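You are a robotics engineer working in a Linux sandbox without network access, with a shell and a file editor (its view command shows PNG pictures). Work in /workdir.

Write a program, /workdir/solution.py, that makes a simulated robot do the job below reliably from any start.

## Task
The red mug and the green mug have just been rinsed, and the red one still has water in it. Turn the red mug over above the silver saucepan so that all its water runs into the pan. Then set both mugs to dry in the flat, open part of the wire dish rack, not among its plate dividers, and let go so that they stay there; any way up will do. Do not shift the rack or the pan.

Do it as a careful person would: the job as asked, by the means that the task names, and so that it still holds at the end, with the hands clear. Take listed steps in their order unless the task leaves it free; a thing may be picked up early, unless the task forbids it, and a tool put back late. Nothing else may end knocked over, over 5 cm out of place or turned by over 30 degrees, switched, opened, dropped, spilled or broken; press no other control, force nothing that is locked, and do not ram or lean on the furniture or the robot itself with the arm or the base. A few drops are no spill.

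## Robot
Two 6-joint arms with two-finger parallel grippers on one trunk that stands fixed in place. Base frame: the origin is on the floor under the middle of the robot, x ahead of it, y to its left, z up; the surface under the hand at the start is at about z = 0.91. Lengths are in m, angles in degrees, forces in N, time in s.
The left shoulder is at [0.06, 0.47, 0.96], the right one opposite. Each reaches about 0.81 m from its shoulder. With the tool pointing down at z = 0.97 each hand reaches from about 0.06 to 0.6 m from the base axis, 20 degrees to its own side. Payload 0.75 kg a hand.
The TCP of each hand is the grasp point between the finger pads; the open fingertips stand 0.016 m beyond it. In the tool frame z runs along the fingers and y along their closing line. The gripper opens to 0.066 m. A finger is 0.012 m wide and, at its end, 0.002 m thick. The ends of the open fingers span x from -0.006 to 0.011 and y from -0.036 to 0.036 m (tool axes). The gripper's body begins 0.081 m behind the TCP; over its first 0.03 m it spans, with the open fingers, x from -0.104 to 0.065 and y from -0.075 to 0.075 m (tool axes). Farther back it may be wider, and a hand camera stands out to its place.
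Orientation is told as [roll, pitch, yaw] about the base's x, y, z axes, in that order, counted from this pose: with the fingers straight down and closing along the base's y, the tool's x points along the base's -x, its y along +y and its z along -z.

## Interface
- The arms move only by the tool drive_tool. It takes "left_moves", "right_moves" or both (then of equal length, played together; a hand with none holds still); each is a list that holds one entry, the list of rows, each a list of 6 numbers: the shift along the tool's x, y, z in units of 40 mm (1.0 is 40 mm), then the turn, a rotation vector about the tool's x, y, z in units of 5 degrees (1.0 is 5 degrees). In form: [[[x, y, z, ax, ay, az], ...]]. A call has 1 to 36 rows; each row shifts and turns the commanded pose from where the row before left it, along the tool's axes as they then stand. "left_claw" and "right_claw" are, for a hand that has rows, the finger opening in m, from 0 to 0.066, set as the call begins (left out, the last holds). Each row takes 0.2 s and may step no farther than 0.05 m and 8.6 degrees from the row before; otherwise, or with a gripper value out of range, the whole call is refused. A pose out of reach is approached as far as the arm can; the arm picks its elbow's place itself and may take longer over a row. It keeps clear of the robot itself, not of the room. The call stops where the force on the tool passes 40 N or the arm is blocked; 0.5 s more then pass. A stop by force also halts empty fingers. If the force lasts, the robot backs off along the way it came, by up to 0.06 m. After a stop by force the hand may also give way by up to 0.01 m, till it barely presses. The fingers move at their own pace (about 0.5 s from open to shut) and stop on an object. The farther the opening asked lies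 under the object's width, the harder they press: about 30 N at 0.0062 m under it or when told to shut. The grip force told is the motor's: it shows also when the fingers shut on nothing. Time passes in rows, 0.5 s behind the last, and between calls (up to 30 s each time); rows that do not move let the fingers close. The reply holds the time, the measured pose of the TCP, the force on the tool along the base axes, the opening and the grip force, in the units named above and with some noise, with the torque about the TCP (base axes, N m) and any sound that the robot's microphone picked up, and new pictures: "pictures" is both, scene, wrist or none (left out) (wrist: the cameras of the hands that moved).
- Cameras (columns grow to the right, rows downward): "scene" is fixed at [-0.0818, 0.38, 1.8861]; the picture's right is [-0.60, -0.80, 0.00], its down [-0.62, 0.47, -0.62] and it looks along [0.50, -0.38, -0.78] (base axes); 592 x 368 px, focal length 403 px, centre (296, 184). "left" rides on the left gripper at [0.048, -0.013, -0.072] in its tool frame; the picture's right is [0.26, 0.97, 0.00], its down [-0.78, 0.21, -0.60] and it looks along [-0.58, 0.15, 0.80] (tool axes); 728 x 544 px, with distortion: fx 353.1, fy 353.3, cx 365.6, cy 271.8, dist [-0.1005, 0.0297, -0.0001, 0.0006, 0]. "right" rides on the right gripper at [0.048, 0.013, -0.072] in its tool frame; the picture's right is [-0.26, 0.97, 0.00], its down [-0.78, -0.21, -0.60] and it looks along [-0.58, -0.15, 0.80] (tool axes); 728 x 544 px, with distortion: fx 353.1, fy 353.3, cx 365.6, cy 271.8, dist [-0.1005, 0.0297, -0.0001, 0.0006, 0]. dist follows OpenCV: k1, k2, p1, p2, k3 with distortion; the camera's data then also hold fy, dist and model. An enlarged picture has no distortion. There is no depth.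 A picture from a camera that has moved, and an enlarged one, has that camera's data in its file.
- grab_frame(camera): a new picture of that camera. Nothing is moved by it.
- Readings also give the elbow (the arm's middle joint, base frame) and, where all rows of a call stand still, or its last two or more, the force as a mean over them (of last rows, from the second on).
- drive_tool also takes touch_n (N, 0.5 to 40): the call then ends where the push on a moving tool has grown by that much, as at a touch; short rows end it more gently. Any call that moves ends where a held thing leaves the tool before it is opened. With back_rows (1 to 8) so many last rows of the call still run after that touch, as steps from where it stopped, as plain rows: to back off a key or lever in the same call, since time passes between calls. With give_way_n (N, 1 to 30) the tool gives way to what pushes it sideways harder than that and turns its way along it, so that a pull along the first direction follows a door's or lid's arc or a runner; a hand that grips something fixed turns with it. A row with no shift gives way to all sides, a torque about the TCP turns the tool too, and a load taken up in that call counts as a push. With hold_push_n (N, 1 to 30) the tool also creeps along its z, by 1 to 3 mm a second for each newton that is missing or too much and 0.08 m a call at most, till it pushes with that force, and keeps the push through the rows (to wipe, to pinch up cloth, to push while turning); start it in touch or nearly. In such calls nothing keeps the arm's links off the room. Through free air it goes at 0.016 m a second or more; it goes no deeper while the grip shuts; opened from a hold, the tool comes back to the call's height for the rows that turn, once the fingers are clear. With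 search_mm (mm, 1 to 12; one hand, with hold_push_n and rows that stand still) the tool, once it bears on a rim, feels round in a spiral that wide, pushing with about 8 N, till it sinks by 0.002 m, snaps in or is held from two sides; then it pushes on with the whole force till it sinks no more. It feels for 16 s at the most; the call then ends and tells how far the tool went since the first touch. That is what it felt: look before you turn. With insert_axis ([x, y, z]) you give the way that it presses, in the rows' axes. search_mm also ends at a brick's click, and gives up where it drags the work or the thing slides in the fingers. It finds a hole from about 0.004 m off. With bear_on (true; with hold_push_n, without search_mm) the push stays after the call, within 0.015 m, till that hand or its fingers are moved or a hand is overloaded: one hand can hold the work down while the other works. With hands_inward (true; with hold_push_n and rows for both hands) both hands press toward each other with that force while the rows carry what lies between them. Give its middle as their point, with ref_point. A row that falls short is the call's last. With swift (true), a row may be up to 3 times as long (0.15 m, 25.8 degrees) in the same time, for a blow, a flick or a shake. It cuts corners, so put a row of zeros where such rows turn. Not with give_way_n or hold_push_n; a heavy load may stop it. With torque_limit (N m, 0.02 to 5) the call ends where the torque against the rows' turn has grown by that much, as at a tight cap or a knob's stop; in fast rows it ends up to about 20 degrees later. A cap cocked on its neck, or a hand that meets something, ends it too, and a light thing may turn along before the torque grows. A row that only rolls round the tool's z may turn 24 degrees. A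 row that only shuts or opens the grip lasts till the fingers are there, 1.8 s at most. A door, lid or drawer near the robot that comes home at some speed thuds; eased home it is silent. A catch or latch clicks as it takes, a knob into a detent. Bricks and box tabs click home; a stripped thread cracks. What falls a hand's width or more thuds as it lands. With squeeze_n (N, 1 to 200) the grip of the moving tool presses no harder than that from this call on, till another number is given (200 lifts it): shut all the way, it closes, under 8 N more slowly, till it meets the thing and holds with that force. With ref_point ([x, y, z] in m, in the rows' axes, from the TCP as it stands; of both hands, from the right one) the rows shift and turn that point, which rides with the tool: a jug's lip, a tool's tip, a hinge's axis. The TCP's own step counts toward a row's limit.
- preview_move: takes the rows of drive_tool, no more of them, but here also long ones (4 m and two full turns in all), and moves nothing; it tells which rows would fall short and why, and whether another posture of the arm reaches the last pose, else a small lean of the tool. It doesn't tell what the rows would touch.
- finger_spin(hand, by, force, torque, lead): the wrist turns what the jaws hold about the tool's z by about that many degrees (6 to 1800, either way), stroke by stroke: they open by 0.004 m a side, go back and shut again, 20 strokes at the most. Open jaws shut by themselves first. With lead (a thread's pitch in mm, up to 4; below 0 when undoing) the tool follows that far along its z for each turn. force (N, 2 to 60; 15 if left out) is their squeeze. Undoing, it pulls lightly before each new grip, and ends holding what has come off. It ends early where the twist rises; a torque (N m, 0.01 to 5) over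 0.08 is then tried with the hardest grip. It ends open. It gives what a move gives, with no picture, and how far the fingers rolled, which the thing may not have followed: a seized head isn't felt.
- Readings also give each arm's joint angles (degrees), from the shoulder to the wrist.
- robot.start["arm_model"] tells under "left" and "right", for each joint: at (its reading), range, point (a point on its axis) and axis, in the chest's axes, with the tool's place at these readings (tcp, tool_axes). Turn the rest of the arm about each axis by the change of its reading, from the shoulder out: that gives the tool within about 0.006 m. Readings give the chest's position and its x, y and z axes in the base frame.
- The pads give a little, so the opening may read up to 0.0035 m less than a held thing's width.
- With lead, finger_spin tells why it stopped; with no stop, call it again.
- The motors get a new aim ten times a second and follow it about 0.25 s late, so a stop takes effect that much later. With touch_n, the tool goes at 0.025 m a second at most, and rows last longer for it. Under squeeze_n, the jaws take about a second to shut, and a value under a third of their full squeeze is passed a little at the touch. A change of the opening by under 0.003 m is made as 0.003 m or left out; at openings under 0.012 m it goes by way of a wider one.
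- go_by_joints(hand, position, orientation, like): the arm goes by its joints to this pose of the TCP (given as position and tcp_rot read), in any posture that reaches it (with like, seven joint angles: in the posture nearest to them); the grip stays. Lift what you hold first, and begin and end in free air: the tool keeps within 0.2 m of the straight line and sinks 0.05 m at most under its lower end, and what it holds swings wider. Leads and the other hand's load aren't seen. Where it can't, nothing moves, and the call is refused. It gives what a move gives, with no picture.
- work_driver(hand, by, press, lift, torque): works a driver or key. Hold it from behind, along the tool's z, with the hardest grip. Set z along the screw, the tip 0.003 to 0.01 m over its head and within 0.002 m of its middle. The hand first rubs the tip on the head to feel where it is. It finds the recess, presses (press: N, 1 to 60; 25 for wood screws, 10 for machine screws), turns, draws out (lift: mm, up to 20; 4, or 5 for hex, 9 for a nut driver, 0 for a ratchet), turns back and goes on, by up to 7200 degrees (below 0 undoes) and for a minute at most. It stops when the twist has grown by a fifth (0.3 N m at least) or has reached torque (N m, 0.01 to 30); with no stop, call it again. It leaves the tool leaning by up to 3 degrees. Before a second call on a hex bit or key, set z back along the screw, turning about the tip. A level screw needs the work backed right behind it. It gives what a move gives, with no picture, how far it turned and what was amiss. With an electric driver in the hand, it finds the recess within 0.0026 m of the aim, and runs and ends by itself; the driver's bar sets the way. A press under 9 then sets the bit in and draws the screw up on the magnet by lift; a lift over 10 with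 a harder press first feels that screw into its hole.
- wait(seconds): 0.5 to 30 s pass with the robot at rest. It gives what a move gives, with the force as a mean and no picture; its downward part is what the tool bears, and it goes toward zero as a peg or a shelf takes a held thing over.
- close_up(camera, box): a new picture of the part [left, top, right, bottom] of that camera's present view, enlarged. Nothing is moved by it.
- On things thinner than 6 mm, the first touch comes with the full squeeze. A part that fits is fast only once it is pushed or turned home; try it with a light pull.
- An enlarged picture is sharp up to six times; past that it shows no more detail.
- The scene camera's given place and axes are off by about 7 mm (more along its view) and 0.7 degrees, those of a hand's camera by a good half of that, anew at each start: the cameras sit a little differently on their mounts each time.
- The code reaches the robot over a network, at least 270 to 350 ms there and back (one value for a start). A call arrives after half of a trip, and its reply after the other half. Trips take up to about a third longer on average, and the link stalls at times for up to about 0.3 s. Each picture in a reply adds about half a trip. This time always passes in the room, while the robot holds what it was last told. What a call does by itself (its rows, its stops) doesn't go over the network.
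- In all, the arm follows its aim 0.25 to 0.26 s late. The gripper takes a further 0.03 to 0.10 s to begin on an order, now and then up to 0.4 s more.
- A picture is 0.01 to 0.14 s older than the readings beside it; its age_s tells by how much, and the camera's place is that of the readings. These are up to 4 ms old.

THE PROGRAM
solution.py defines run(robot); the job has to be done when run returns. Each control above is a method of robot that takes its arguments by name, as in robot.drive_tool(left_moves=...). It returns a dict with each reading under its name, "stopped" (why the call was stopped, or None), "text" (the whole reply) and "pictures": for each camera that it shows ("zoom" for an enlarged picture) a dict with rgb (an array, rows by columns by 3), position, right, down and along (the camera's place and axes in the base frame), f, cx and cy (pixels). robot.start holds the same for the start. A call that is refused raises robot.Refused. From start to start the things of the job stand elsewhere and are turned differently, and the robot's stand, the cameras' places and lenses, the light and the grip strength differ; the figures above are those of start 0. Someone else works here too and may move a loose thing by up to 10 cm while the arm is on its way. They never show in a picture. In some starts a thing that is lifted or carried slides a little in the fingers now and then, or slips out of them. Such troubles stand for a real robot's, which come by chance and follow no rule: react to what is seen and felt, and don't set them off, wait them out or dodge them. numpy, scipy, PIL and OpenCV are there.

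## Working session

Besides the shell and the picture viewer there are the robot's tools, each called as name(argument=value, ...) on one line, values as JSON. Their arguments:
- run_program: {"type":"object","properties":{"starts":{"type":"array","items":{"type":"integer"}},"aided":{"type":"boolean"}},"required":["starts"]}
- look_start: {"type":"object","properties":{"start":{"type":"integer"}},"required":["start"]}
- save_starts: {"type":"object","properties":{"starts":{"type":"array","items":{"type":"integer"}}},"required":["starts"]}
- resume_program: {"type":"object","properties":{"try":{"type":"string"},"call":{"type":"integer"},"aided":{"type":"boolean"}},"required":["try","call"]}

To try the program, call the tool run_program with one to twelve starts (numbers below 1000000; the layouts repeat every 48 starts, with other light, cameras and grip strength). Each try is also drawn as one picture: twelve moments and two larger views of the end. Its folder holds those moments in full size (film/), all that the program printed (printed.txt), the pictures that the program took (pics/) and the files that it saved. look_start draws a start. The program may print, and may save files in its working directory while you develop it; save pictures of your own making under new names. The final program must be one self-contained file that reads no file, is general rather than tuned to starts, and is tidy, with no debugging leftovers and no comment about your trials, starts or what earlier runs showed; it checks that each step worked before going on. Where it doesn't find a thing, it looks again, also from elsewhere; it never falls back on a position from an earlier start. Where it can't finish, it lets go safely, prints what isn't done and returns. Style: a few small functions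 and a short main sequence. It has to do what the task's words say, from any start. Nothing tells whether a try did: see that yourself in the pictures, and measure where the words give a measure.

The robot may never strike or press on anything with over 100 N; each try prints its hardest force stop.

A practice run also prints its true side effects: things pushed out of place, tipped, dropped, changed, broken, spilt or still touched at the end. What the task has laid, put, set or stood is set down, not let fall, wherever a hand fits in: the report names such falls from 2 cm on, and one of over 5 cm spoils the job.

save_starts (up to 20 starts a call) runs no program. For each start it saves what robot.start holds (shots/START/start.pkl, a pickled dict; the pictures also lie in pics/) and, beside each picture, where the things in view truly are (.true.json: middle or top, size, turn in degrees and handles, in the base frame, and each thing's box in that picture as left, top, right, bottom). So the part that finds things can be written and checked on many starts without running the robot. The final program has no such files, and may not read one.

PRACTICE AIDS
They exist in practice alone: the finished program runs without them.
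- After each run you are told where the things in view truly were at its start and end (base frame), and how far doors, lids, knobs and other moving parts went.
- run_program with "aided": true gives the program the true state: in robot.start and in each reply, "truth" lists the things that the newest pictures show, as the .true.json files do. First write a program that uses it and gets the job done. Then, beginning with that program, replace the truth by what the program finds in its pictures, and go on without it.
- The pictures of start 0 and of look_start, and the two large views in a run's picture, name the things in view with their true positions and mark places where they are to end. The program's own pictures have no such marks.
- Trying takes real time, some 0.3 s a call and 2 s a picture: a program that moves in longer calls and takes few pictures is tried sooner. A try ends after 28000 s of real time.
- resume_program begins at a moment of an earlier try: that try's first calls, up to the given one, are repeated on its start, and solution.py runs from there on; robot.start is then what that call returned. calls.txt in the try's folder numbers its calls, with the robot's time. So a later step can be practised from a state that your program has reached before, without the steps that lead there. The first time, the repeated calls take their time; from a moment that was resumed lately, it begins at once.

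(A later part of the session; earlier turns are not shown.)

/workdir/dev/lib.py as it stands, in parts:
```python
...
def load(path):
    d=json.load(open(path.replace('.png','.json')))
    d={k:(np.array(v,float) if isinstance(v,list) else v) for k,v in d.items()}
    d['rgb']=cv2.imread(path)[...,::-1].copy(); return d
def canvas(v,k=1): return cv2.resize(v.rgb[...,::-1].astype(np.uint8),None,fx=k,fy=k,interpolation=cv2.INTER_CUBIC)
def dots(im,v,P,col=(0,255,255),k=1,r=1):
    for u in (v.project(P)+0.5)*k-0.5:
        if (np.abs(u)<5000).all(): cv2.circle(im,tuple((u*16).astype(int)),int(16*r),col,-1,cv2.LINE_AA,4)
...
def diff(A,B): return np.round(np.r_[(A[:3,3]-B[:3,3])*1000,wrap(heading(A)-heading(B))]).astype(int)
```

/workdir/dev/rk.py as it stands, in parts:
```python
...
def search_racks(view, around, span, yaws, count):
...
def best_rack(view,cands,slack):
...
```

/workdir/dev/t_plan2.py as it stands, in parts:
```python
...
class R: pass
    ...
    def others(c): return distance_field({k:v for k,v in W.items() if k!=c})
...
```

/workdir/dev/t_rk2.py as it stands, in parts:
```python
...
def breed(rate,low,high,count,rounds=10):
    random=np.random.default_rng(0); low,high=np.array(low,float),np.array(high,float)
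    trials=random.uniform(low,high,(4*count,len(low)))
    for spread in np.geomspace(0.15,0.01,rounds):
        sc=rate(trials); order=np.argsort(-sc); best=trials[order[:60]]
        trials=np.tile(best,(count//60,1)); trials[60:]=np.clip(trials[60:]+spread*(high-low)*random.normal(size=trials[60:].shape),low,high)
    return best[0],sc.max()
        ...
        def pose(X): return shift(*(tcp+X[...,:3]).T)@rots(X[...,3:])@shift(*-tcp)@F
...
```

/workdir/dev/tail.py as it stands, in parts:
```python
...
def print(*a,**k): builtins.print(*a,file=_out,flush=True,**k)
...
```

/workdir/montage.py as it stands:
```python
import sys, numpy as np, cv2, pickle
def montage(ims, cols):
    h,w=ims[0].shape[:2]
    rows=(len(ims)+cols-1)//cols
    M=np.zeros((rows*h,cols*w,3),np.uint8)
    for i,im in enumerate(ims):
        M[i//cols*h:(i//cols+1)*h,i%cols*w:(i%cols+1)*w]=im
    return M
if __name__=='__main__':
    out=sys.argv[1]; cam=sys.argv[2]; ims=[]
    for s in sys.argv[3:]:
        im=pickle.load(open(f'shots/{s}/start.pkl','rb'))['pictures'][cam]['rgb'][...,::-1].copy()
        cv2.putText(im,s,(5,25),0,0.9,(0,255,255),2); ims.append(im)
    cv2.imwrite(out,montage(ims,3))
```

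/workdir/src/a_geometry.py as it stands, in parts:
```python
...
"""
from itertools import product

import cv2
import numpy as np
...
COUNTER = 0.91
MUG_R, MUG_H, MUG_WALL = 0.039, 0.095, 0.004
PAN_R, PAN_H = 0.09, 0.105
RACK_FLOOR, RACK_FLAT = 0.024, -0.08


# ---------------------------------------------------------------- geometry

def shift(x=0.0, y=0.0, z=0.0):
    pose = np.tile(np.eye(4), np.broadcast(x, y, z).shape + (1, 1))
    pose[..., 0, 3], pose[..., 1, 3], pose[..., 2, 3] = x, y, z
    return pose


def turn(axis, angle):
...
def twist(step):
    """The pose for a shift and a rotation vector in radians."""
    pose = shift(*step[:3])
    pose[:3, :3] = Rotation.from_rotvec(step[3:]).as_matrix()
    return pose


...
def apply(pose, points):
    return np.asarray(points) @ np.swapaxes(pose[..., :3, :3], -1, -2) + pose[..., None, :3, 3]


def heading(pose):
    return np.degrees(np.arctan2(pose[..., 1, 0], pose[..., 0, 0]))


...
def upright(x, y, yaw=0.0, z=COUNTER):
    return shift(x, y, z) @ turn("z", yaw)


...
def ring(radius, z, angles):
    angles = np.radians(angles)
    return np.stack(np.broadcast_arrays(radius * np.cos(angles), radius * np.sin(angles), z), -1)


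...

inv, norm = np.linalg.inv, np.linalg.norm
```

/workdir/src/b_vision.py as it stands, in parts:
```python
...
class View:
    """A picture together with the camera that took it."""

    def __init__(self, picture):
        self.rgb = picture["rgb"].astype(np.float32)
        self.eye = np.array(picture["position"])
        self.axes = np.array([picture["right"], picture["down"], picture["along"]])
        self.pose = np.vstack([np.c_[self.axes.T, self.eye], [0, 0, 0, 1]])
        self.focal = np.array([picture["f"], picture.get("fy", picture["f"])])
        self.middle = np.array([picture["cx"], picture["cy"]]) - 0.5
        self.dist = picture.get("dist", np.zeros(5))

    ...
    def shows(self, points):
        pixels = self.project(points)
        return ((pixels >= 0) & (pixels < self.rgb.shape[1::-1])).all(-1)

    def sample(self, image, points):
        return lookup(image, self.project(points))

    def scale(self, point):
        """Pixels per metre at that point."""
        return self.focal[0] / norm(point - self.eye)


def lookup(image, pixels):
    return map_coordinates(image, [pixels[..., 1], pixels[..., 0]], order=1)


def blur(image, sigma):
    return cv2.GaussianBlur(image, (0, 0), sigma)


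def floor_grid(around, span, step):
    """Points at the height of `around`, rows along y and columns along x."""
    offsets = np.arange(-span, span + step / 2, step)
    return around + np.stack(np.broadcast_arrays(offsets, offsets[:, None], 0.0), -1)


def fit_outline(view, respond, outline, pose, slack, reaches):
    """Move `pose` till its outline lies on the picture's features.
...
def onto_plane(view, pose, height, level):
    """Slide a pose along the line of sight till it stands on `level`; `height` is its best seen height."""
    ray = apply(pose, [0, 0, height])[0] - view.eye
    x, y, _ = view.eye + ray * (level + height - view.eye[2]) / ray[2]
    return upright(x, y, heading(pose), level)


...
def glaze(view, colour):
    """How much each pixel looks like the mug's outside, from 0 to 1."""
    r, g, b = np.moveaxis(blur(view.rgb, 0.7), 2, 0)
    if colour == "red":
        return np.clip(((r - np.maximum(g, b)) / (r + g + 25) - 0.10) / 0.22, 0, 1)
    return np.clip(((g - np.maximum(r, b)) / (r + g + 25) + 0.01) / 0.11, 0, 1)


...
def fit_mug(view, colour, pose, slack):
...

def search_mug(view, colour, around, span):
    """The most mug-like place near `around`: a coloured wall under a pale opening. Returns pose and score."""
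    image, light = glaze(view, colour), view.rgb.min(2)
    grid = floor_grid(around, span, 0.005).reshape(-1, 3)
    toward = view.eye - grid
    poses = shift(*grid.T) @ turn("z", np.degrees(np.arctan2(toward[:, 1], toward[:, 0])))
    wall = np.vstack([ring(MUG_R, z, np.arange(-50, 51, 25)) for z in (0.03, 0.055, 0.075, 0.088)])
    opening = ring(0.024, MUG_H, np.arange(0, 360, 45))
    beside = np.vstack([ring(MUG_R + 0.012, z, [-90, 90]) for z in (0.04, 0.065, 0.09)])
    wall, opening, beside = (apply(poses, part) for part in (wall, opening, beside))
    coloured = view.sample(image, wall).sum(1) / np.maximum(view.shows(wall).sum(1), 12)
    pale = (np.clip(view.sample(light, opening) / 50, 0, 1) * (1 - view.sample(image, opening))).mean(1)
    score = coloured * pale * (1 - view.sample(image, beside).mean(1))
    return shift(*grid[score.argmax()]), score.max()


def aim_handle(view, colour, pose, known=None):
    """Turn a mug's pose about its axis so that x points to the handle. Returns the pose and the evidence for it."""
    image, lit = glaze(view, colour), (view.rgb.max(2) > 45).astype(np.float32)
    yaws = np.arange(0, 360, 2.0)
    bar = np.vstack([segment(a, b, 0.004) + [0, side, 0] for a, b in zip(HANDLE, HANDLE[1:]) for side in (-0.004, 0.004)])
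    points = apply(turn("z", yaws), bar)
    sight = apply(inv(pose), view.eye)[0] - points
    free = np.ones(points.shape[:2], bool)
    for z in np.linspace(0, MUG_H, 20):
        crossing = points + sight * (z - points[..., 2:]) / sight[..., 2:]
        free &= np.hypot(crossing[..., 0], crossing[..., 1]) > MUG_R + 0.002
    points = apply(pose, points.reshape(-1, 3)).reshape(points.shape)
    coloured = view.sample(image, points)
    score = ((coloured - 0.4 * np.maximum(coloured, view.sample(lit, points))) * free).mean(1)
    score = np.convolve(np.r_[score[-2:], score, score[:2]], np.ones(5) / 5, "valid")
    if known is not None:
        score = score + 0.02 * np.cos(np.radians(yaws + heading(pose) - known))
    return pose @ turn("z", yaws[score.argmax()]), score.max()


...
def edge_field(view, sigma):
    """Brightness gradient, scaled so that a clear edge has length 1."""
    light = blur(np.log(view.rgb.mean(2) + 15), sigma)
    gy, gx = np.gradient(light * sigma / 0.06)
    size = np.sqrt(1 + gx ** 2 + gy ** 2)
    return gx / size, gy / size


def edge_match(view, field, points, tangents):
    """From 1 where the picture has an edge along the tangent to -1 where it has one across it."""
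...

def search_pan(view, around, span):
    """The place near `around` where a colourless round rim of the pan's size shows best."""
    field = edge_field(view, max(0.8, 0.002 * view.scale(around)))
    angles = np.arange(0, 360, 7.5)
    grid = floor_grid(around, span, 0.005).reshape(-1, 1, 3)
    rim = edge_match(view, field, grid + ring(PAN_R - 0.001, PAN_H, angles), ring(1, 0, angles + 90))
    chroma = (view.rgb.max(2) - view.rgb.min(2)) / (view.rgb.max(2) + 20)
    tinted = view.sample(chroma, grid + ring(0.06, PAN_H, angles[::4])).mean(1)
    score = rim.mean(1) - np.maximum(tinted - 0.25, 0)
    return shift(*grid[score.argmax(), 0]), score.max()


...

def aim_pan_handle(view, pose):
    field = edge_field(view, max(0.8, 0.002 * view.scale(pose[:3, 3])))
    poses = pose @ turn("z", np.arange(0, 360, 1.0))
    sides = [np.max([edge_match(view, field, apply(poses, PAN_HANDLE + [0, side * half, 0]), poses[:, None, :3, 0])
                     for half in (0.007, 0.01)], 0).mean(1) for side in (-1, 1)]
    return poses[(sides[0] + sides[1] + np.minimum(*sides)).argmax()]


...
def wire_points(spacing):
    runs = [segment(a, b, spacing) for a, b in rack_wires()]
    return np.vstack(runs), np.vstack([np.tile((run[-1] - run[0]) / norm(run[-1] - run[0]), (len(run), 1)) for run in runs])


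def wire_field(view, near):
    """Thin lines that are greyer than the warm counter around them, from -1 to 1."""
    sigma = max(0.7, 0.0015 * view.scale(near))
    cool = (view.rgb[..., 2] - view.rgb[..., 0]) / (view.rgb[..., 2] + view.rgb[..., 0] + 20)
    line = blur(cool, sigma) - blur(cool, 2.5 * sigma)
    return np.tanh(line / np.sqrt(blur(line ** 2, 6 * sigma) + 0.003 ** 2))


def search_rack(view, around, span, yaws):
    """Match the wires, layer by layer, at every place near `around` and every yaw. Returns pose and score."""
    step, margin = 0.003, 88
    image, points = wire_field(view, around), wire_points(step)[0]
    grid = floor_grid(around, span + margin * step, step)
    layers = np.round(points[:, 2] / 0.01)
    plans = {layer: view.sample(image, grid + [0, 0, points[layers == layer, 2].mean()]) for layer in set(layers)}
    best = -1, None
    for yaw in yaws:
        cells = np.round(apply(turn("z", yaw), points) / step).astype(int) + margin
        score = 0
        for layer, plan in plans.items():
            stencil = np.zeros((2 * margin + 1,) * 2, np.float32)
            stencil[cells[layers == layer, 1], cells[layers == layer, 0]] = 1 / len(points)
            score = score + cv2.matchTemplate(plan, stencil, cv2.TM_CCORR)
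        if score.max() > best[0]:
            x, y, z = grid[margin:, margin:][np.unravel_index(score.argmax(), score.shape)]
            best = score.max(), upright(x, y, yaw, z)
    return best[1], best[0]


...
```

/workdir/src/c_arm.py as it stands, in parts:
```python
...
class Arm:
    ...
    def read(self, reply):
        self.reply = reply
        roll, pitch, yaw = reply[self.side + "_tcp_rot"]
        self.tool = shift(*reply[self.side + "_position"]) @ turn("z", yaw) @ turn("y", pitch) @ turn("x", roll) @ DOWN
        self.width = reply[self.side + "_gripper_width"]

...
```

resume_program(try="009_start40", call=59, aided=true)

```text
start 40: the program ran to its end; ended at 148 s after 13 calls; force stops 0; side effects: red mug is still touched; picture: runs/014_start40/film.png
truly, at the start (base frame, m): mug middle [0.331, -0.078, 0.957], turned -47.0 degrees; saucepan middle [0.514, -0.298, 0.977], turned -11.0 degrees; dish rack top [0.552, 0.064, 0.934], turned -87.0 degrees; mug middle [0.312, 0.133, 0.957], turned -143.0 degrees; tumbler middle [0.55, -0.475, 0.956], turned -90.0 degrees; mug middle [0.56, -0.61, 0.957], turned -120.0 degrees; mug middle [0.38, -0.868, 0.957], turned -90.0 degrees
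truly, at the end (base frame, m): mug middle [0.544, -0.085, 0.982], turned -117.0 degrees; saucepan middle [0.514, -0.298, 0.977], turned -11.0 degrees; mug middle [0.312, 0.133, 0.957], turned -143.0 degrees; dish rack middle [0.635, 0.068, 0.973], turned -87.0 degrees; teaspoon middle [0.86, 0.15, 0.917], turned -90.0 degrees; tumbler middle [0.55, -0.475, 0.956], turned -90.0 degrees
start 132.6 [0.532, -0.0491, 1.0313] [3.7, -29.4, 21.9] [44.0, 41.2, 0.0, 37.6, -7.5, 72.6, 21.5] []
open 134.8 [0.5323, -0.0501, 1.0324] [3.4, -29.4, 22.0] [44.0, 41.2, 0.0, 37.3, -7.7, 72.9, 21.5] []
sync 135.9 [0.5323, -0.0498, 1.0291] [3.3, -29.2, 22.1] [44.0, 41.3, 0.0, 37.6, -7.7, 72.7, 21.4] []
left_joint angles: [-80.5, -18.8, 0.0, 90.8, 0.5, 109.1, -0.5]
left_elbow: [0.053, 0.43, 1.263]
right_position: [0.5323, -0.0498, 1.0291]
right_tcp_rot: [3.3, -29.2, 22.1]
right_wrist_force: [-6.0, -5.4, 0.8]
right_torque: [0.12, -0.03, 0.06]
right_gripper_width: 0.0301
right_gripper_force: 0.2
right_joint angles: [44.0, 41.3, 0.0, 37.6, -7.7, 72.7, 21.4]
right_elbow: [0.2348, -0.301, 1.1462]
chest position: [-0.0001, -0.0001, 0.96]
chest axes: [[1.0, 0.0, 0.0], [0.0, 1.0, 0.0], [0.0, 0.0, 1.0]]
up 137.1 [0.5314, -0.051, 1.0327] [3.0, -28.4, 22.1] [44.0, 42.2, 0.0, 35.2, -7.6, 75.1, 21.2] []
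up 138.1 [0.5314, -0.0511, 1.0425] [3.0, -28.5, 22.1] [44.0, 43.4, 0.0, 31.0, -7.5, 78.1, 20.8] []
up 139.2 [0.5322, -0.0511, 1.0521] [3.0, -28.4, 22.2] [43.9, 45.5, 0.0, 25.0, -7.4, 81.9, 20.2] []
up 140.4 [0.5317, -0.0521, 1.0627] [3.0, -28.4, 22.2] [43.9, 49.2, 0.0, 15.7, -7.3, 87.5, 19.4] []
out 141.5 [0.5317, -0.0521, 1.0627] [3.0, -28.4, 22.2] [43.9, 49.2, 0.0, 15.7, -7.3, 87.5, 19.4] ['right hand out of reach, approached as far as the arm can: row 1 (row 1: the arm is stretched; short by 0.021 m and 0.0 degrees)']
out 142.6 [0.5311, -0.0526, 1.0636] [2.9, -28.3, 22.1] [43.9, 49.3, 0.0, 15.2, -7.3, 87.9, 19.4] ['right hand out of reach, approached as far as the arm can: row 1 (row 1: the arm is stretched; short by 0.017 m and 0.0 degrees)']
out 143.7 [0.5309, -0.0528, 1.0634] [2.9, -28.3, 22.1] [43.9, 49.3, 0.0, 15.2, -7.3, 88.0, 19.4] ['right hand out of reach, approached as far as the arm can: row 1 (row 1: the arm is stretched; short by 0.018 m and 0.0 degrees)']
out 144.7 [0.5301, -0.0537, 1.065] [2.8, -28.1, 22.2] [43.8, 49.7, 0.0, 14.2, -7.3, 88.9, 19.3] ['right hand out of reach, approached as far as the arm can: row 1 (row 1: the arm is stretched; short by 0.018 m and 0.0 degrees)']
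sync 145.8 [0.5306, -0.0532, 1.0562] [2.4, -27.3, 22.4] [43.8, 49.3, 0.0, 16.4, -7.3, 87.9, 19.3] []
in 146.9 [0.5255, -0.0562, 1.0343] [1.7, -25.4, 22.6] [44.0, 44.1, 0.0, 30.3, -7.4, 81.3, 20.5] []
in 148.0 [0.5157, -0.0613, 1.0346] [1.6, -25.4, 22.7] [44.3, 39.5, 0.0, 38.8, -7.7, 77.6, 21.3] []
```

save_starts(starts=[60,61,62,63,64,65,66,67,68,69,70,71,72,73,74,75,76,77,78,79])

```text
shots/60: start.pkl, pics/000_scene.true.json, pics/000_right.true.json, pics/000_left.true.json
shots/61: start.pkl, pics/000_scene.true.json, pics/000_right.true.json, pics/000_left.true.json
shots/62: start.pkl, pics/000_scene.true.json, pics/000_right.true.json, pics/000_left.true.json
shots/63: start.pkl, pics/000_scene.true.json, pics/000_right.true.json, pics/000_left.true.json
shots/64: start.pkl, pics/000_scene.true.json, pics/000_right.true.json, pics/000_left.true.json
shots/65: start.pkl, pics/000_scene.true.json, pics/000_right.true.json, pics/000_left.true.json
shots/66: start.pkl, pics/000_scene.true.json, pics/000_right.true.json, pics/000_left.true.json
shots/67: start.pkl, pics/000_scene.true.json, pics/000_right.true.json, pics/000_left.true.json
shots/68: start.pkl, pics/000_scene.true.json, pics/000_right.true.json, pics/000_left.true.json
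shots/69: start.pkl, pics/000_scene.true.json, pics/000_right.true.json, pics/000_left.true.json
shots/70: start.pkl, pics/000_scene.true.json, pics/000_right.true.json, pics/000_left.true.json
shots/71: start.pkl, pics/000_scene.true.json, pics/000_right.true.json, pics/000_left.true.json
shots/72: start.pkl, pics/000_scene.true.json, pics/000_right.true.json, pics/000_left.true.json
shots/73: start.pkl, pics/000_scene.true.json, pics/000_right.true.json, pics/000_left.true.json
shots/74: start.pkl, pics/000_scene.true.json, pics/000_right.true.json, pics/000_left.true.json
shots/75: start.pkl, pics/000_scene.true.json, pics/000_right.true.json, pics/000_left.true.json
shots/76: start.pkl, pics/000_scene.true.json, pics/000_right.true.json, pics/000_left.true.json
shots/77: start.pkl, pics/000_scene.true.json, pics/000_right.true.json, pics/000_left.true.json
shots/78: start.pkl, pics/000_scene.true.json, pics/000_right.true.json, pics/000_left.true.json
shots/79: start.pkl, pics/000_scene.true.json, pics/000_right.true.json, pics/000_left.true.json
```

save_starts(starts=[80,81,82,83,84,85,86,87,88,89,90,91,92,93,94,95,96,97,98,99])

```text
shots/80: start.pkl, pics/000_scene.true.json, pics/000_right.true.json, pics/000_left.true.json
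shots/81: start.pkl, pics/000_scene.true.json, pics/000_right.true.json, pics/000_left.true.json
shots/82: start.pkl, pics/000_scene.true.json, pics/000_right.true.json, pics/000_left.true.json
shots/83: start.pkl, pics/000_scene.true.json, pics/000_right.true.json, pics/000_left.true.json
shots/84: start.pkl, pics/000_scene.true.json, pics/000_right.true.json, pics/000_left.true.json
shots/85: start.pkl, pics/000_scene.true.json, pics/000_right.true.json, pics/000_left.true.json
shots/86: start.pkl, pics/000_scene.true.json, pics/000_right.true.json, pics/000_left.true.json
shots/87: start.pkl, pics/000_scene.true.json, pics/000_right.true.json, pics/000_left.true.json
shots/88: start.pkl, pics/000_scene.true.json, pics/000_right.true.json, pics/000_left.true.json
shots/89: start.pkl, pics/000_scene.true.json, pics/000_right.true.json, pics/000_left.true.json
shots/90: start.pkl, pics/000_scene.true.json, pics/000_right.true.json, pics/000_left.true.json
shots/91: start.pkl, pics/000_scene.true.json, pics/000_right.true.json, pics/000_left.true.json
shots/92: start.pkl, pics/000_scene.true.json, pics/000_right.true.json, pics/000_left.true.json
shots/93: start.pkl, pics/000_scene.true.json, pics/000_right.true.json, pics/000_left.true.json
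shots/94: start.pkl, pics/000_scene.true.json, pics/000_right.true.json, pics/000_left.true.json
shots/95: start.pkl, pics/000_scene.true.json, pics/000_right.true.json, pics/000_left.true.json
shots/96: start.pkl, pics/000_scene.true.json, pics/000_right.true.json, pics/000_left.true.json
shots/97: start.pkl, pics/000_scene.true.json, pics/000_right.true.json, pics/000_left.true.json
shots/98: start.pkl, pics/000_scene.true.json, pics/000_right.true.json, pics/000_left.true.json
shots/99: start.pkl, pics/000_scene.true.json, pics/000_right.true.json, pics/000_left.true.json
```

```bash
cd /workdir && cat > dev/t_rk3.py <<'EOF'
exec(open('/workdir/dev/lib.py').read()); exec(open('dev/rk.py').read())
D=pickle.load(open('dev/survey.pkl','rb'))
rng=np.random.default_rng(1)
for s,d in D.items():
    tr=d['truth']['rack']; o=[]
    for key,side in(('lrack','left'),('rrack','right')):
        t=time.time()
        h=View(d[key]); mount=Arm(type('R',(),dict(start=d['start'])),side).mount; tcp=(h.pose@inv(mount))[:3,3]
        C=search_racks(h,tr[:3,3]+[*rng.normal(size=2)*0.02,0],0.1,np.arange(0,360,2),6)
        fits=best_rack(h,C,[0.02,0.02,0.02,3,3,3]); G=fits[0][1]
        loc=apply(inv(G),tcp)[0]; Hy=shift(*tcp)@turn('z',heading(tr))@shift(*-loc)
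        o.append(f"{side[0]} c {diff(C[0],tr)[[0,1,3]]} {np.round([f[0] for f in fits[:2]],2)} hyb {diff(Hy,tr)[:3]} {time.time()-t:.1f}")
    print(s,*o)
EOF
python dev/t_rk3.py
```

```text
0 l c [-9 -3  2] [0.74 0.61] hyb [2 2 7] 2.9 r c [24  0  2] [0.7 0.5] hyb [3 0 4] 2.9
2 l c [  38    8 -178] [0.62 0.48] hyb [-3  0  7] 3.2 r c [  75    5 -180] [0.45 0.41] hyb [  4 -30   1] 3.4
4 l c [  9 -46 177] [0.73 0.59] hyb [ 3 -4  4] 3.1 r c [ 54 -35  89] [0.2 0.2] hyb [  43 -502    7] 3.0
8 l c [2 5 1] [0.7  0.56] hyb [ 2 -1  4] 2.8 r c [ 1 62 87] [0.14 0.13] hyb [ 119 -359   -2] 2.9
9 l c [ 9 23  0] [0.72 0.59] hyb [7 0 5] 3.2 r c [-11   0   0] [0.65 0.46] hyb [ 0 -7  5] 2.2
14 l c [-16  -7  -1] [0.73 0.56] hyb [-1  2  2] 2.0 r c [-5  1 -1] [0.6  0.44] hyb [ 2  0 -1] 2.0
18 l c [ -22  -51 -177] [0.51 0.44] hyb [-14   2  -3] 2.7 r c [-37 -15  -3] [0.34 0.25] hyb [-45  -6  -8] 2.7
27 l c [ 3 90  2] [0.7  0.57] hyb [1 7 3] 3.1 r c [14  7  4] [0.65 0.47] hyb [-6  1  4] 3.2
35 l c [-18 -20   2] [0.72 0.61] hyb [0 4 0] 2.8 r c [-21  -6   0] [0.44 0.34] hyb [-17  -3  -3] 2.8
40 l c [-8  5  1] [0.73 0.55] hyb [-2  6  6] 2.8 r c [-10  64  -1] [0.65 0.49] hyb [-3 -7  7] 2.9
44 l c [73  0 -4] [0.35 0.3 ] hyb [80  0  2] 2.9 r c [-11  31  -6] [0.61 0.47] hyb [  3 -10   2] 3.2
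45 l c [ 87 -35 -94] [0.68 0.52] hyb [10 -3  3] 3.5 r c [12 55 -2] [0.18 0.16] hyb [  5  63 -12] 3.1
```

```bash
cd /workdir && cat dev/exp_slip.py; for s in 12 16 26 29; do tail -1 runs/012_start$s/calls.txt; tail -3 runs/012_start$s/out.txt; done; ls runs/012_start12 runs/012_start12/film runs/014_start40; python - <<'EOF'
exec(open('/workdir/dev/lib.py').read())
ims=[]
for s in (12,16,26,29):
    f=sorted(glob.glob(f'runs/012_start{s}/film/*'))[-1]; im=cv2.imread(f); ims.append(cv2.resize(im,(800,500)))
cv2.imwrite('v/a.png',montage(ims,2))
EOF
```

```text
def experiment(robot):
    left, right = Arm(robot, "left"), Arm(robot, "right")
    places = PLACES(robot)
    key=round(places['rack'][0,3]*100),round(places['rack'][1,3]*100)
    lean,extra={(67,5):(0,0),(72,10):(30,0),(68,10):(15,0),(70,14):(0,-0.01),(67,15):(30,0.008)}[key]
    for arm,other,colour in ((left,right,'green'),(right,left,'red')):
        other.swing(other.aside)
        for h in (0.045,0.06,0.075,0.09,0.11):
            places[colour] = mug = inspect_mug(arm, colour, places)
            best=None; field=distance_field(without(places,colour))
            for az in (0,20,-20,40,-40,60,-60):
                for side in (1,-1):
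                    g=shift(z=-extra)@pinch(bearing(arm,mug)+az-heading(mug),side,lean)
                    if abs(wrap(heading(g@DOWN)+side*(90+lean/3)))>50+lean/3 and inverse(arm.shoulder,np.r_[way_in(mug,g),way_up(arm,mug,0.03)@g])[1].min()>0 and gap(field,mug@g,HAND_BALLS)>0.01:
                        sc=-norm((mug@g)[:2,3]-[0.41,0.2 if colour=='green' else -0.1])
                        if best is None or sc>best[0]: best=sc,g
            if best is None: break
            grasp=best[1]
            mug = reach_into(arm, colour, places[colour], grasp, 0.03)
            arm.follow([arm.goal] * 4, claw=0.0,squeeze_n=200)
            base=arm.goal
            arm.follow([shift(z=h)@base],metres=0.015); arm.settle(0.003); T0=TRUTH(arm.tool@inv(grasp))[0]
            arm.follow([arm.goal]*6,claw=0.0,squeeze_n=1)
            w=arm.width
            arm.follow([arm.goal]*3,claw=0.03,squeeze_n=200)
            arm.swing(way_up(arm,mug,0.03)[-1]@grasp)
            r=robot.grab_frame(camera='scene'); T1=min([o for o in r['truth'] if o['name']=='mug'],key=lambda o:norm(np.array(o['centre'][:2])-T0[0][:2]))
            d=(inv(turn('z',heading(base@DOWN)))[:2,:2]@(np.array(T1['centre'][:2])-T0[0][:2])*1000).round()
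            print('LIFT',colour,lean,extra,'h %.3f'%(T0[0][2]-0.957),'w',w,'fwd,toward fingers',d[0],d[1]*np.sign((turn('z',-heading(grasp@DOWN))@grasp)[1,3]),'tilt',T1['tilt'],'z',T1['centre'][2])
            if T1['tilt']>10: break
            places[colour]=upright(*T1['centre'][:2])
96 163.4 s grab_frame
  stage 1 126 214 [-0.7 -0.2 -0.9 -0.4  0.3] [ 0.415 -0.125  0.918] 0.9
  at [ 0.1 -0.5  0.8 -0.1 -0.5  0.1]
LIFT red 0 0 h 0.077 w 0.0074 fwd,toward fingers -18.0 119.0 tilt 89 z 0.941
107 176.7 s grab_frame
  stage 1 118 186 [ 3.7 -1.5  0.5  0.2 -0.4] [ 0.367 -0.097  0.911] 3.4
  at [ 0.8 -0.5 -0.2 -0.1 -0.2  0.3]
LIFT red 15 0 h 0.056 w 0.0065 fwd,toward fingers -11.0 90.0 tilt 89 z 0.941
120 200.7 s grab_frame
  stage 1 107 187 [ 0.5  0.  -0.8  0.2  0. ] [ 0.458 -0.121  0.916] 1.5
  at [0.  0.3 1.7 0.  0.  0.2]
LIFT red 30 0.008 h 0.090 w 0.0091 fwd,toward fingers -26.0 98.0 tilt 89 z 0.941
99 166.4 s grab_frame
  stage 1 72 165 [ 1.3 -0.2 -0.9  0.4 -0.2] [ 0.403 -0.082  0.913] 2.0
  at [-0.4 -0.2  0.3 -0.  -0.1  0.2]
LIFT red 30 0 h 0.074 w 0.0089 fwd,toward fingers 16.0 87.0 tilt 89 z 0.941
runs/012_start12:
calls.txt
film
film.png
log.pkl
out.txt
pics
printed.txt
solution.py

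runs/012_start12/film:
00_0s.png
01_20s.png
02_32s.png
03_45s.png
04_60s.png
05_73s.png
06_91s.png
07_97s.png
08_115s.png
09_132s.png
10_151s.png
11_164s.png

runs/014_start40:
calls.txt
film
film.png
printed.txt
solution.py
```

View /workdir/v/a.png

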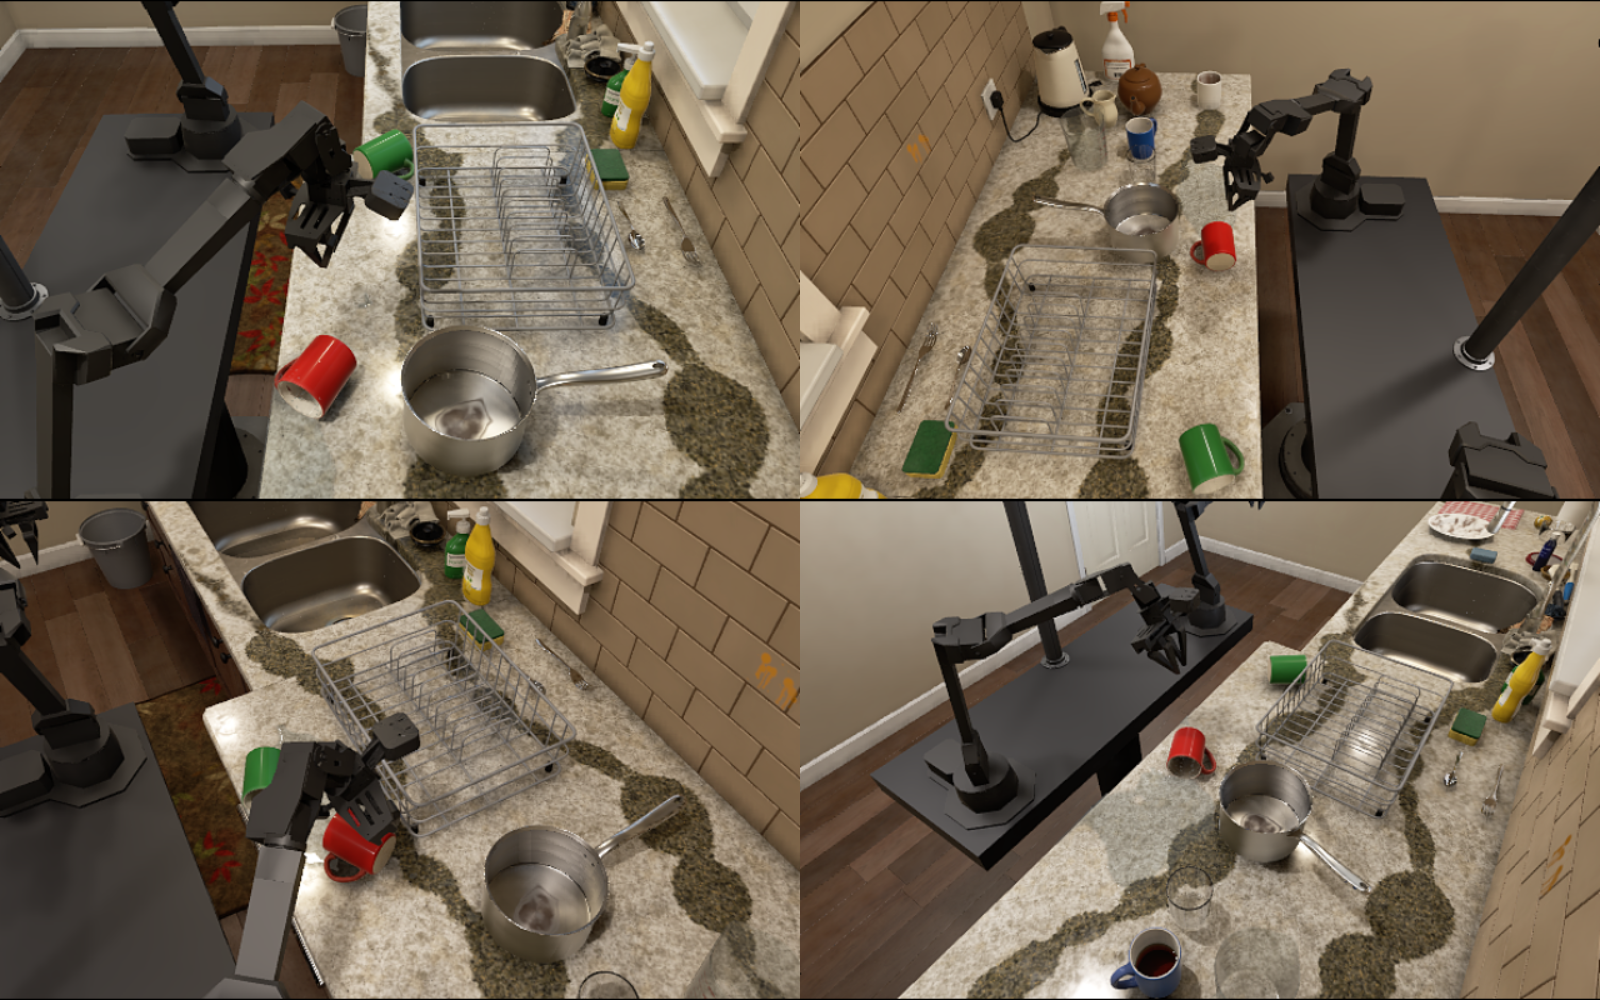

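```bash
cd /workdir && mkdir -p old && cp src/*.py old/ && python - <<'EOF'
import re
p='src/a_geometry.py'; s=open(p).read()
s=s.replace('''from itertools import product

import cv2''','''import cv2''')
s=s.replace('''    """The pose for a shift and a rotation vector in radians."""
    pose = shift(*step[:3])
    pose[:3, :3] = Rotation.from_rotvec(step[3:]).as_matrix()
    return pose''','''    """The pose for a shift and a rotation vector in radians."""
    pose = shift(*step.T[:3])
    pose[..., :3, :3] = Rotation.from_rotvec(step[..., 3:]).as_matrix()
    return pose''')
s=s.replace('''inv, norm = np.linalg.inv, np.linalg.norm
''','''def breed(cost, bounds, count):
    """Search the box `bounds` for the row of least cost by breeding the best trials."""
    random = np.random.default_rng(0)
    low, high = np.array(bounds, float).T
    trials = random.uniform(low, high, (4 * count, len(low)))
    for spread in np.geomspace(0.2, 0.01, 12):
        best = trials[np.argsort(cost(trials))[:60]]
        trials = np.tile(best, (count // 60, 1))
        trials[60:] = np.clip(trials[60:] + spread * (high - low) * random.normal(size=trials[60:].shape), low, high)
    return best[0]


def peaks(poses, scores, count, apart):
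    """The best rated poses, each at least `apart` from the others."""
    best = []
    for _ in range(count):
        best.append(poses[scores.argmax()])
        scores = np.where(norm(poses[:, :3, 3] - best[-1][:3, 3], axis=1) < apart, -1, scores)
    return best
''')
s=s.replace('''RACK_FLOOR, RACK_FLAT = 0.024, -0.08
''','''RACK_FLOOR, RACK_FLAT = 0.024, -0.08

inv, norm = np.linalg.inv, np.linalg.norm


class Setback(Exception):
    """A step went wrong; a new attempt may put it right."""
''')
open(p,'w').write(s)

p='src/b_vision.py'; s=open(p).read()
s=s.replace('''    def __init__(self, picture):
        self.rgb = picture["rgb"].astype(np.float32)
        self.eye = np.array(picture["position"])
''','''    def __init__(self, picture, offset=0.0):
        self.rgb = picture["rgb"].astype(np.float32)
        self.eye = np.add(picture["position"], offset)
''')
s=s.replace('''def floor_grid(around, span, step):
    """Points at the height of `around`, rows along y and columns along x."""
    offsets = np.arange(-span, span + step / 2, step)
    return around + np.stack''','''def floor_grid(near, span, step):
    """Points around the pose `near` and at its height, rows along y and columns along x."""
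    offsets = np.arange(-span, span + step / 2, step)
    return near[:3, 3] + np.stack''')
a=s.index('def search_mug'); b=s.index('def aim_handle')
s=s[:a]+'''def search_mug(view, colour, near, span):
    """Poses around `near`, and how much each shows a coloured wall under a pale opening."""
    image, light = glaze(view, colour), view.rgb.min(2)
    grid = floor_grid(near, span, 0.005).reshape(-1, 3)
    toward = view.eye - grid
    poses = shift(*grid.T) @ turn("z", np.degrees(np.arctan2(toward[:, 1], toward[:, 0])))
    wall = np.vstack([ring(MUG_R, z, np.arange(-50, 51, 25)) for z in (0.03, 0.055, 0.075, 0.088)])
    opening = ring(0.024, MUG_H, np.arange(0, 360, 45))
    beside = np.vstack([ring(MUG_R + 0.012, z, [-90, 90]) for z in (0.04, 0.065, 0.09)])
    wall, opening, beside = (apply(poses, part) for part in (wall, opening, beside))
    coloured = view.sample(image, wall).sum(1) / np.maximum(view.shows(wall).sum(1), 12)
    pale = (np.clip(view.sample(light, opening) / 50, 0, 1) * (1 - view.sample(image, opening))).mean(1)
    return poses, coloured * pale * (1 - view.sample(image, beside).mean(1))


'''+s[b:]
a=s.index('def search_pan'); b=s.index('def aim_pan_handle')
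s=s[:a]+'''def search_pan(view, near, span):
    """Poses around `near`, and how much each shows a colourless round rim of the pan's size."""
    field = edge_field(view, max(0.8, 0.002 * view.scale(near[:3, 3])))
    angles = np.arange(0, 360, 7.5)
    grid = floor_grid(near, span, 0.004).reshape(-1, 1, 3)
    rim = edge_match(view, field, grid + ring(PAN_R - 0.001, PAN_H, angles), ring(1, 0, angles + 90))
    chroma = (view.rgb.max(2) - view.rgb.min(2)) / (view.rgb.max(2) + 20)
    tinted = view.sample(chroma, grid + ring(0.06, PAN_H, angles[::4])).mean(1)
    return shift(*grid[:, 0].T), rim.mean(1) - np.maximum(tinted - 0.25, 0)


'''+s[b:]
a=s.index('def search_rack')
s=s[:a]+'''def search_rack(view, near, span):
    """Poses around `near`, each with the yaw at which the wires match best, and that match."""
    step, margin = 0.003, 88
    image, points = wire_field(view, near[:3, 3]), wire_points(step)[0]
    grid = floor_grid(near, span + margin * step, step)
    layers = np.round(points[:, 2] / 0.01)
    plans = {layer: view.sample(image, grid + [0, 0, points[layers == layer, 2].mean()]) for layer in set(layers)}
    best, best_yaw = -1.0, 0.0
    for yaw in np.arange(0, 360, 1.5):
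        cells = np.round(apply(turn("z", yaw), points) / step).astype(int) + margin
        score = 0
        for layer, plan in plans.items():
            stencil = np.zeros((2 * margin + 1,) * 2, np.float32)
            stencil[cells[layers == layer, 1], cells[layers == layer, 0]] = 1 / len(points)
            score = score + cv2.matchTemplate(plan, stencil, cv2.TM_CCORR)
        best, best_yaw = np.maximum(score, best), np.where(score > best, yaw, best_yaw)
    x, y, z = grid[margin:-margin, margin:-margin].reshape(-1, 3).T
    return upright(x, y, best_yaw.ravel(), z), best.ravel()


def fit_rack(view, starts):
    """The best fit from these starts, or from a wire or half a turn beside it. Returns its match and pose."""
    image, (points, tangents) = wire_field(view, starts[0][:3, 3]), wire_points(0.008)
    reaches = [max(2, view.scale(starts[0][:3, 3]) * metres) for metres in (0.008, 0.006, 0.005, 0.004, 0.003, 0.003)]
    best = -1, None
    for _ in range(4):
        before = best
        for start in starts:
            pose = fit_outline(view, lambda pixels, _: lookup(image, pixels), lambda _: (points, tangents, points),
                               start, [0.025, 0.025, 0.025, 2, 2, 2], reaches)[0]
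            wires = apply(pose, points)
            match = view.sample(image, wires).sum() / max(view.shows(wires).sum(), 0.6 * len(points))
            best = (match, pose) if match > best[0] else best
        if best is before:
            break
        starts = [best[1] @ shift(x) for x in (-0.06, -0.03, 0.03, 0.06)] + [best[1] @ turn("z", 180) @ shift(x) for x in (0, 0.012)]
    return best


def track_rack(view, rack):
    """As fit_rack, for a hand's camera, which may point several degrees beside its readings."""
    image, points = blur(wire_field(view, rack[:3, 3]), 1.5), wire_points(0.02)[0]

    def poses(steps):
        return shift(*view.eye) @ twist(steps) @ shift(*-view.eye) @ rack

    step = breed(lambda steps: -view.sample(image, apply(poses(steps), points)).mean(1), [(-0.035, 0.035)] * 3 + [(-0.11, 0.11)] * 3, 1800)
    return fit_rack(view, [poses(step)])
'''
open(p,'w').write(s)
EOF
cat > dev/t_loc.py <<'EOF'
exec(open('/workdir/dev/lib.py').read())
D=pickle.load(open('dev/survey.pkl','rb'))
rng=np.random.default_rng(1)
def best(x): return x[0][x[1].argmax()],x[1].max()
for s,d in D.items():
    tr=d['truth']; o=[]
    for key,v in(('zoom',View(d['zooms'][2])),('hand',View(d['rpan']))):
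        P,S=search_pan(v,tr['pan'],0.14); T,sc=best((P,S)); second=S[norm(P[:,:2,3]-T[:2,3],axis=1)>0.03].max()
        o.append(f"pan {key} {sc:.2f} ({second:.2f}) {diff(aim_pan_handle(v,T),tr['pan'])[[0,1,3]]}")
    for i,c in enumerate(('red','green')):
        v=View(d['zooms'][i]); T,sc=best(search_mug(v,c,tr[c],0.1)); T,m,n=fit_mug(v,c,T,[0.02,0.02,0.02,2,2,0.01]); T,ev=aim_handle(v,c,T)
        o.append(f"{c} {sc:.2f} {m}/{n} {diff(onto_plane(v,T,MUG_H,COUNTER),tr[c])[[0,1,3]]}")
    v=View(d['zooms'][3]); t=time.time(); m,T=fit_rack(v,peaks(*search_rack(v,tr['rack']@shift(0.04,0.03),0.1),3,0.012)); T=onto_plane(v,T,0.05,COUNTER)
    o.append(f"rack {m:.2f} {diff(T,tr['rack'])[[0,1,3]]} {time.time()-t:.1f}s")
    for key in('lrack','rrack'):
        t=time.time(); m,G=track_rack(View(d[key]),T); o.append(f"{m:.2f} {diff(G,tr['rack'])[[0,1,3]]} {time.time()-t:.1f}s")
    print(s,*o,sep=' | ')
EOF
python dev/t_loc.py
```

```text
0 | pan zoom 0.47 (0.28) [28  4  1] | pan hand 0.49 (0.37) [  4 -12 155] | red 0.98 156/214 [23  3  0] | green 0.97 179/214 [22  4  1] | rack 0.81 [30  5  0] 2.6s | 0.74 [-9 -3  1] 3.2s | 0.70 [ 7 -5  0] 2.6s
2 | pan zoom 0.54 (0.38) [ 4  4 -2] | pan hand 0.55 (0.23) [12  4 -1] | red 0.76 138/214 [ 8 -1  2] | green 0.96 114/214 [ 7 -1  3] | rack 0.82 [7 2 0] 2.2s | 0.62 [5 1 0] 3.1s | 0.62 [3 4 0] 3.6s
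4 | pan zoom 0.55 (0.29) [ 16 -16  -2] | pan hand 0.57 (0.31) [  8  12 -43] | red 0.66 162/214 [ 14 -11   1] | green 0.95 183/214 [ 15 -11   0] | rack 0.77 [ 19 -16   0] 2.9s | 0.73 [ 7  6 -3] 3.6s | 0.49 [1 9 0] 3.6s
8 | pan zoom 0.48 (0.25) [4 4 2] | pan hand 0.55 (0.30) [  8   4 -54] | red 0.95 140/214 [ 6  1 -2] | green 0.76 161/213 [ 4  2 -1] | rack 0.74 [3 2 1] 2.9s | 0.70 [1 5 1] 3.4s | 0.58 [ 3  4 -1] 3.4s
9 | pan zoom 0.56 (0.32) [-8 -8  0] | pan hand 0.42 (0.29) [-12   8   0] | red 0.80 161/214 [-5 -6 -1] | green 0.68 160/214 [ -1 -10   1] | rack 0.78 [ -7 -10   0] 2.9s | 0.72 [ 5 -6 -1] 3.5s | 0.65 [-12   1   1] 3.4s
14 | pan zoom 0.58 (0.26) [12  4 -1] | pan hand 0.50 (0.32) [  0   4 146] | red 1.00 142/214 [  8  13 -18] | green 0.81 152/213 [ 5 22 -1] | rack 0.73 [12 20 -1] 3.3s | 0.73 [-11  -7  -1] 3.4s | 0.60 [-2  4  0] 2.5s
18 | pan zoom 0.60 (0.24) [  28   -8 -149] | pan hand 0.51 (0.31) [ -8   0 -37] | red 1.00 107/213 [22 -4  1] | green 0.50 111/214 [19 -2  2] | rack 0.76 [27 -3  0] 2.2s | 0.68 [-11  -2   2] 2.9s | 0.54 [-9 -7  0] 3.5s
27 | pan zoom 0.50 (0.25) [  8 -16   2] | pan hand 0.62 (0.30) [-4  4  2] | red 0.82 170/214 [  4 -13   1] | green 0.89 162/214 [  3 -12   0] | rack 0.83 [  2 -10   0] 2.9s | 0.70 [ 5 31  2] 3.7s | 0.65 [-7  1  2] 3.6s
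35 | pan zoom 0.66 (0.29) [ -8 -16  -3] | pan hand 0.53 (0.36) [-4  0  2] | red 0.95 84/213 [-10 -10   2] | green 0.92 142/214 [-8 -6  2] | rack 0.77 [-4 -8  0] 3.1s | 0.74 [-7  8  2] 3.8s | 0.56 [-8 -1  1] 3.6s
40 | pan zoom 0.60 (0.31) [16  8 -2] | pan hand 0.64 (0.20) [-8  4  0] | red 0.83 130/214 [13  4 -3] | green 1.00 127/214 [11  8  2] | rack 0.67 [19 11  0] 3.2s | 0.73 [-8  5  0] 3.7s | 0.64 [-11  -1   0] 3.4s
44 | pan zoom 0.56 (0.25) [-8  0  0] | pan hand 0.45 (0.27) [  0   0 -43] | red 0.90 148/214 [-11   0   2] | green 1.00 107/213 [-11   3  13] | rack 0.62 [-8  4  0] 3.1s | 0.70 [-7  7 -3] 3.2s | 0.61 [-7 -1  0] 3.2s
45 | pan zoom 0.62 (0.20) [4 0 0] | pan hand 0.71 (0.30) [  8   0 129] | red 0.81 114/214 [ 3  0 -1] | green 1.00 132/214 [ 3 -1  0] | rack 0.81 [2 3 0] 2.5s | 0.68 [17  8 -1] 3.7s | 0.63 [ 3 -1 -2] 3.8s
```

```bash
cd /workdir && python - <<'EOF'
exec(open('/workdir/dev/lib.py').read())
D=pickle.load(open('dev/survey.pkl','rb')); ims=[]
for s,d in D.items():
    v=View(d['zooms'][2]); P,S=search_pan(v,d['truth']['pan'],0.1); T=P[S.argmax()]; T=aim_pan_handle(v,T)
    im=canvas(v); 
    for y in (-0.01,0.01): dots(im,v,apply(T,PAN_HANDLE+[0,y,0]),r=1)
    dots(im,v,apply(T,ring(PAN_R,PAN_H,np.arange(0,360,10))),r=1); ims.append(im)
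cv2.imwrite('v/a.png',montage(ims,3))
EOF
```

```text
(no output)
```

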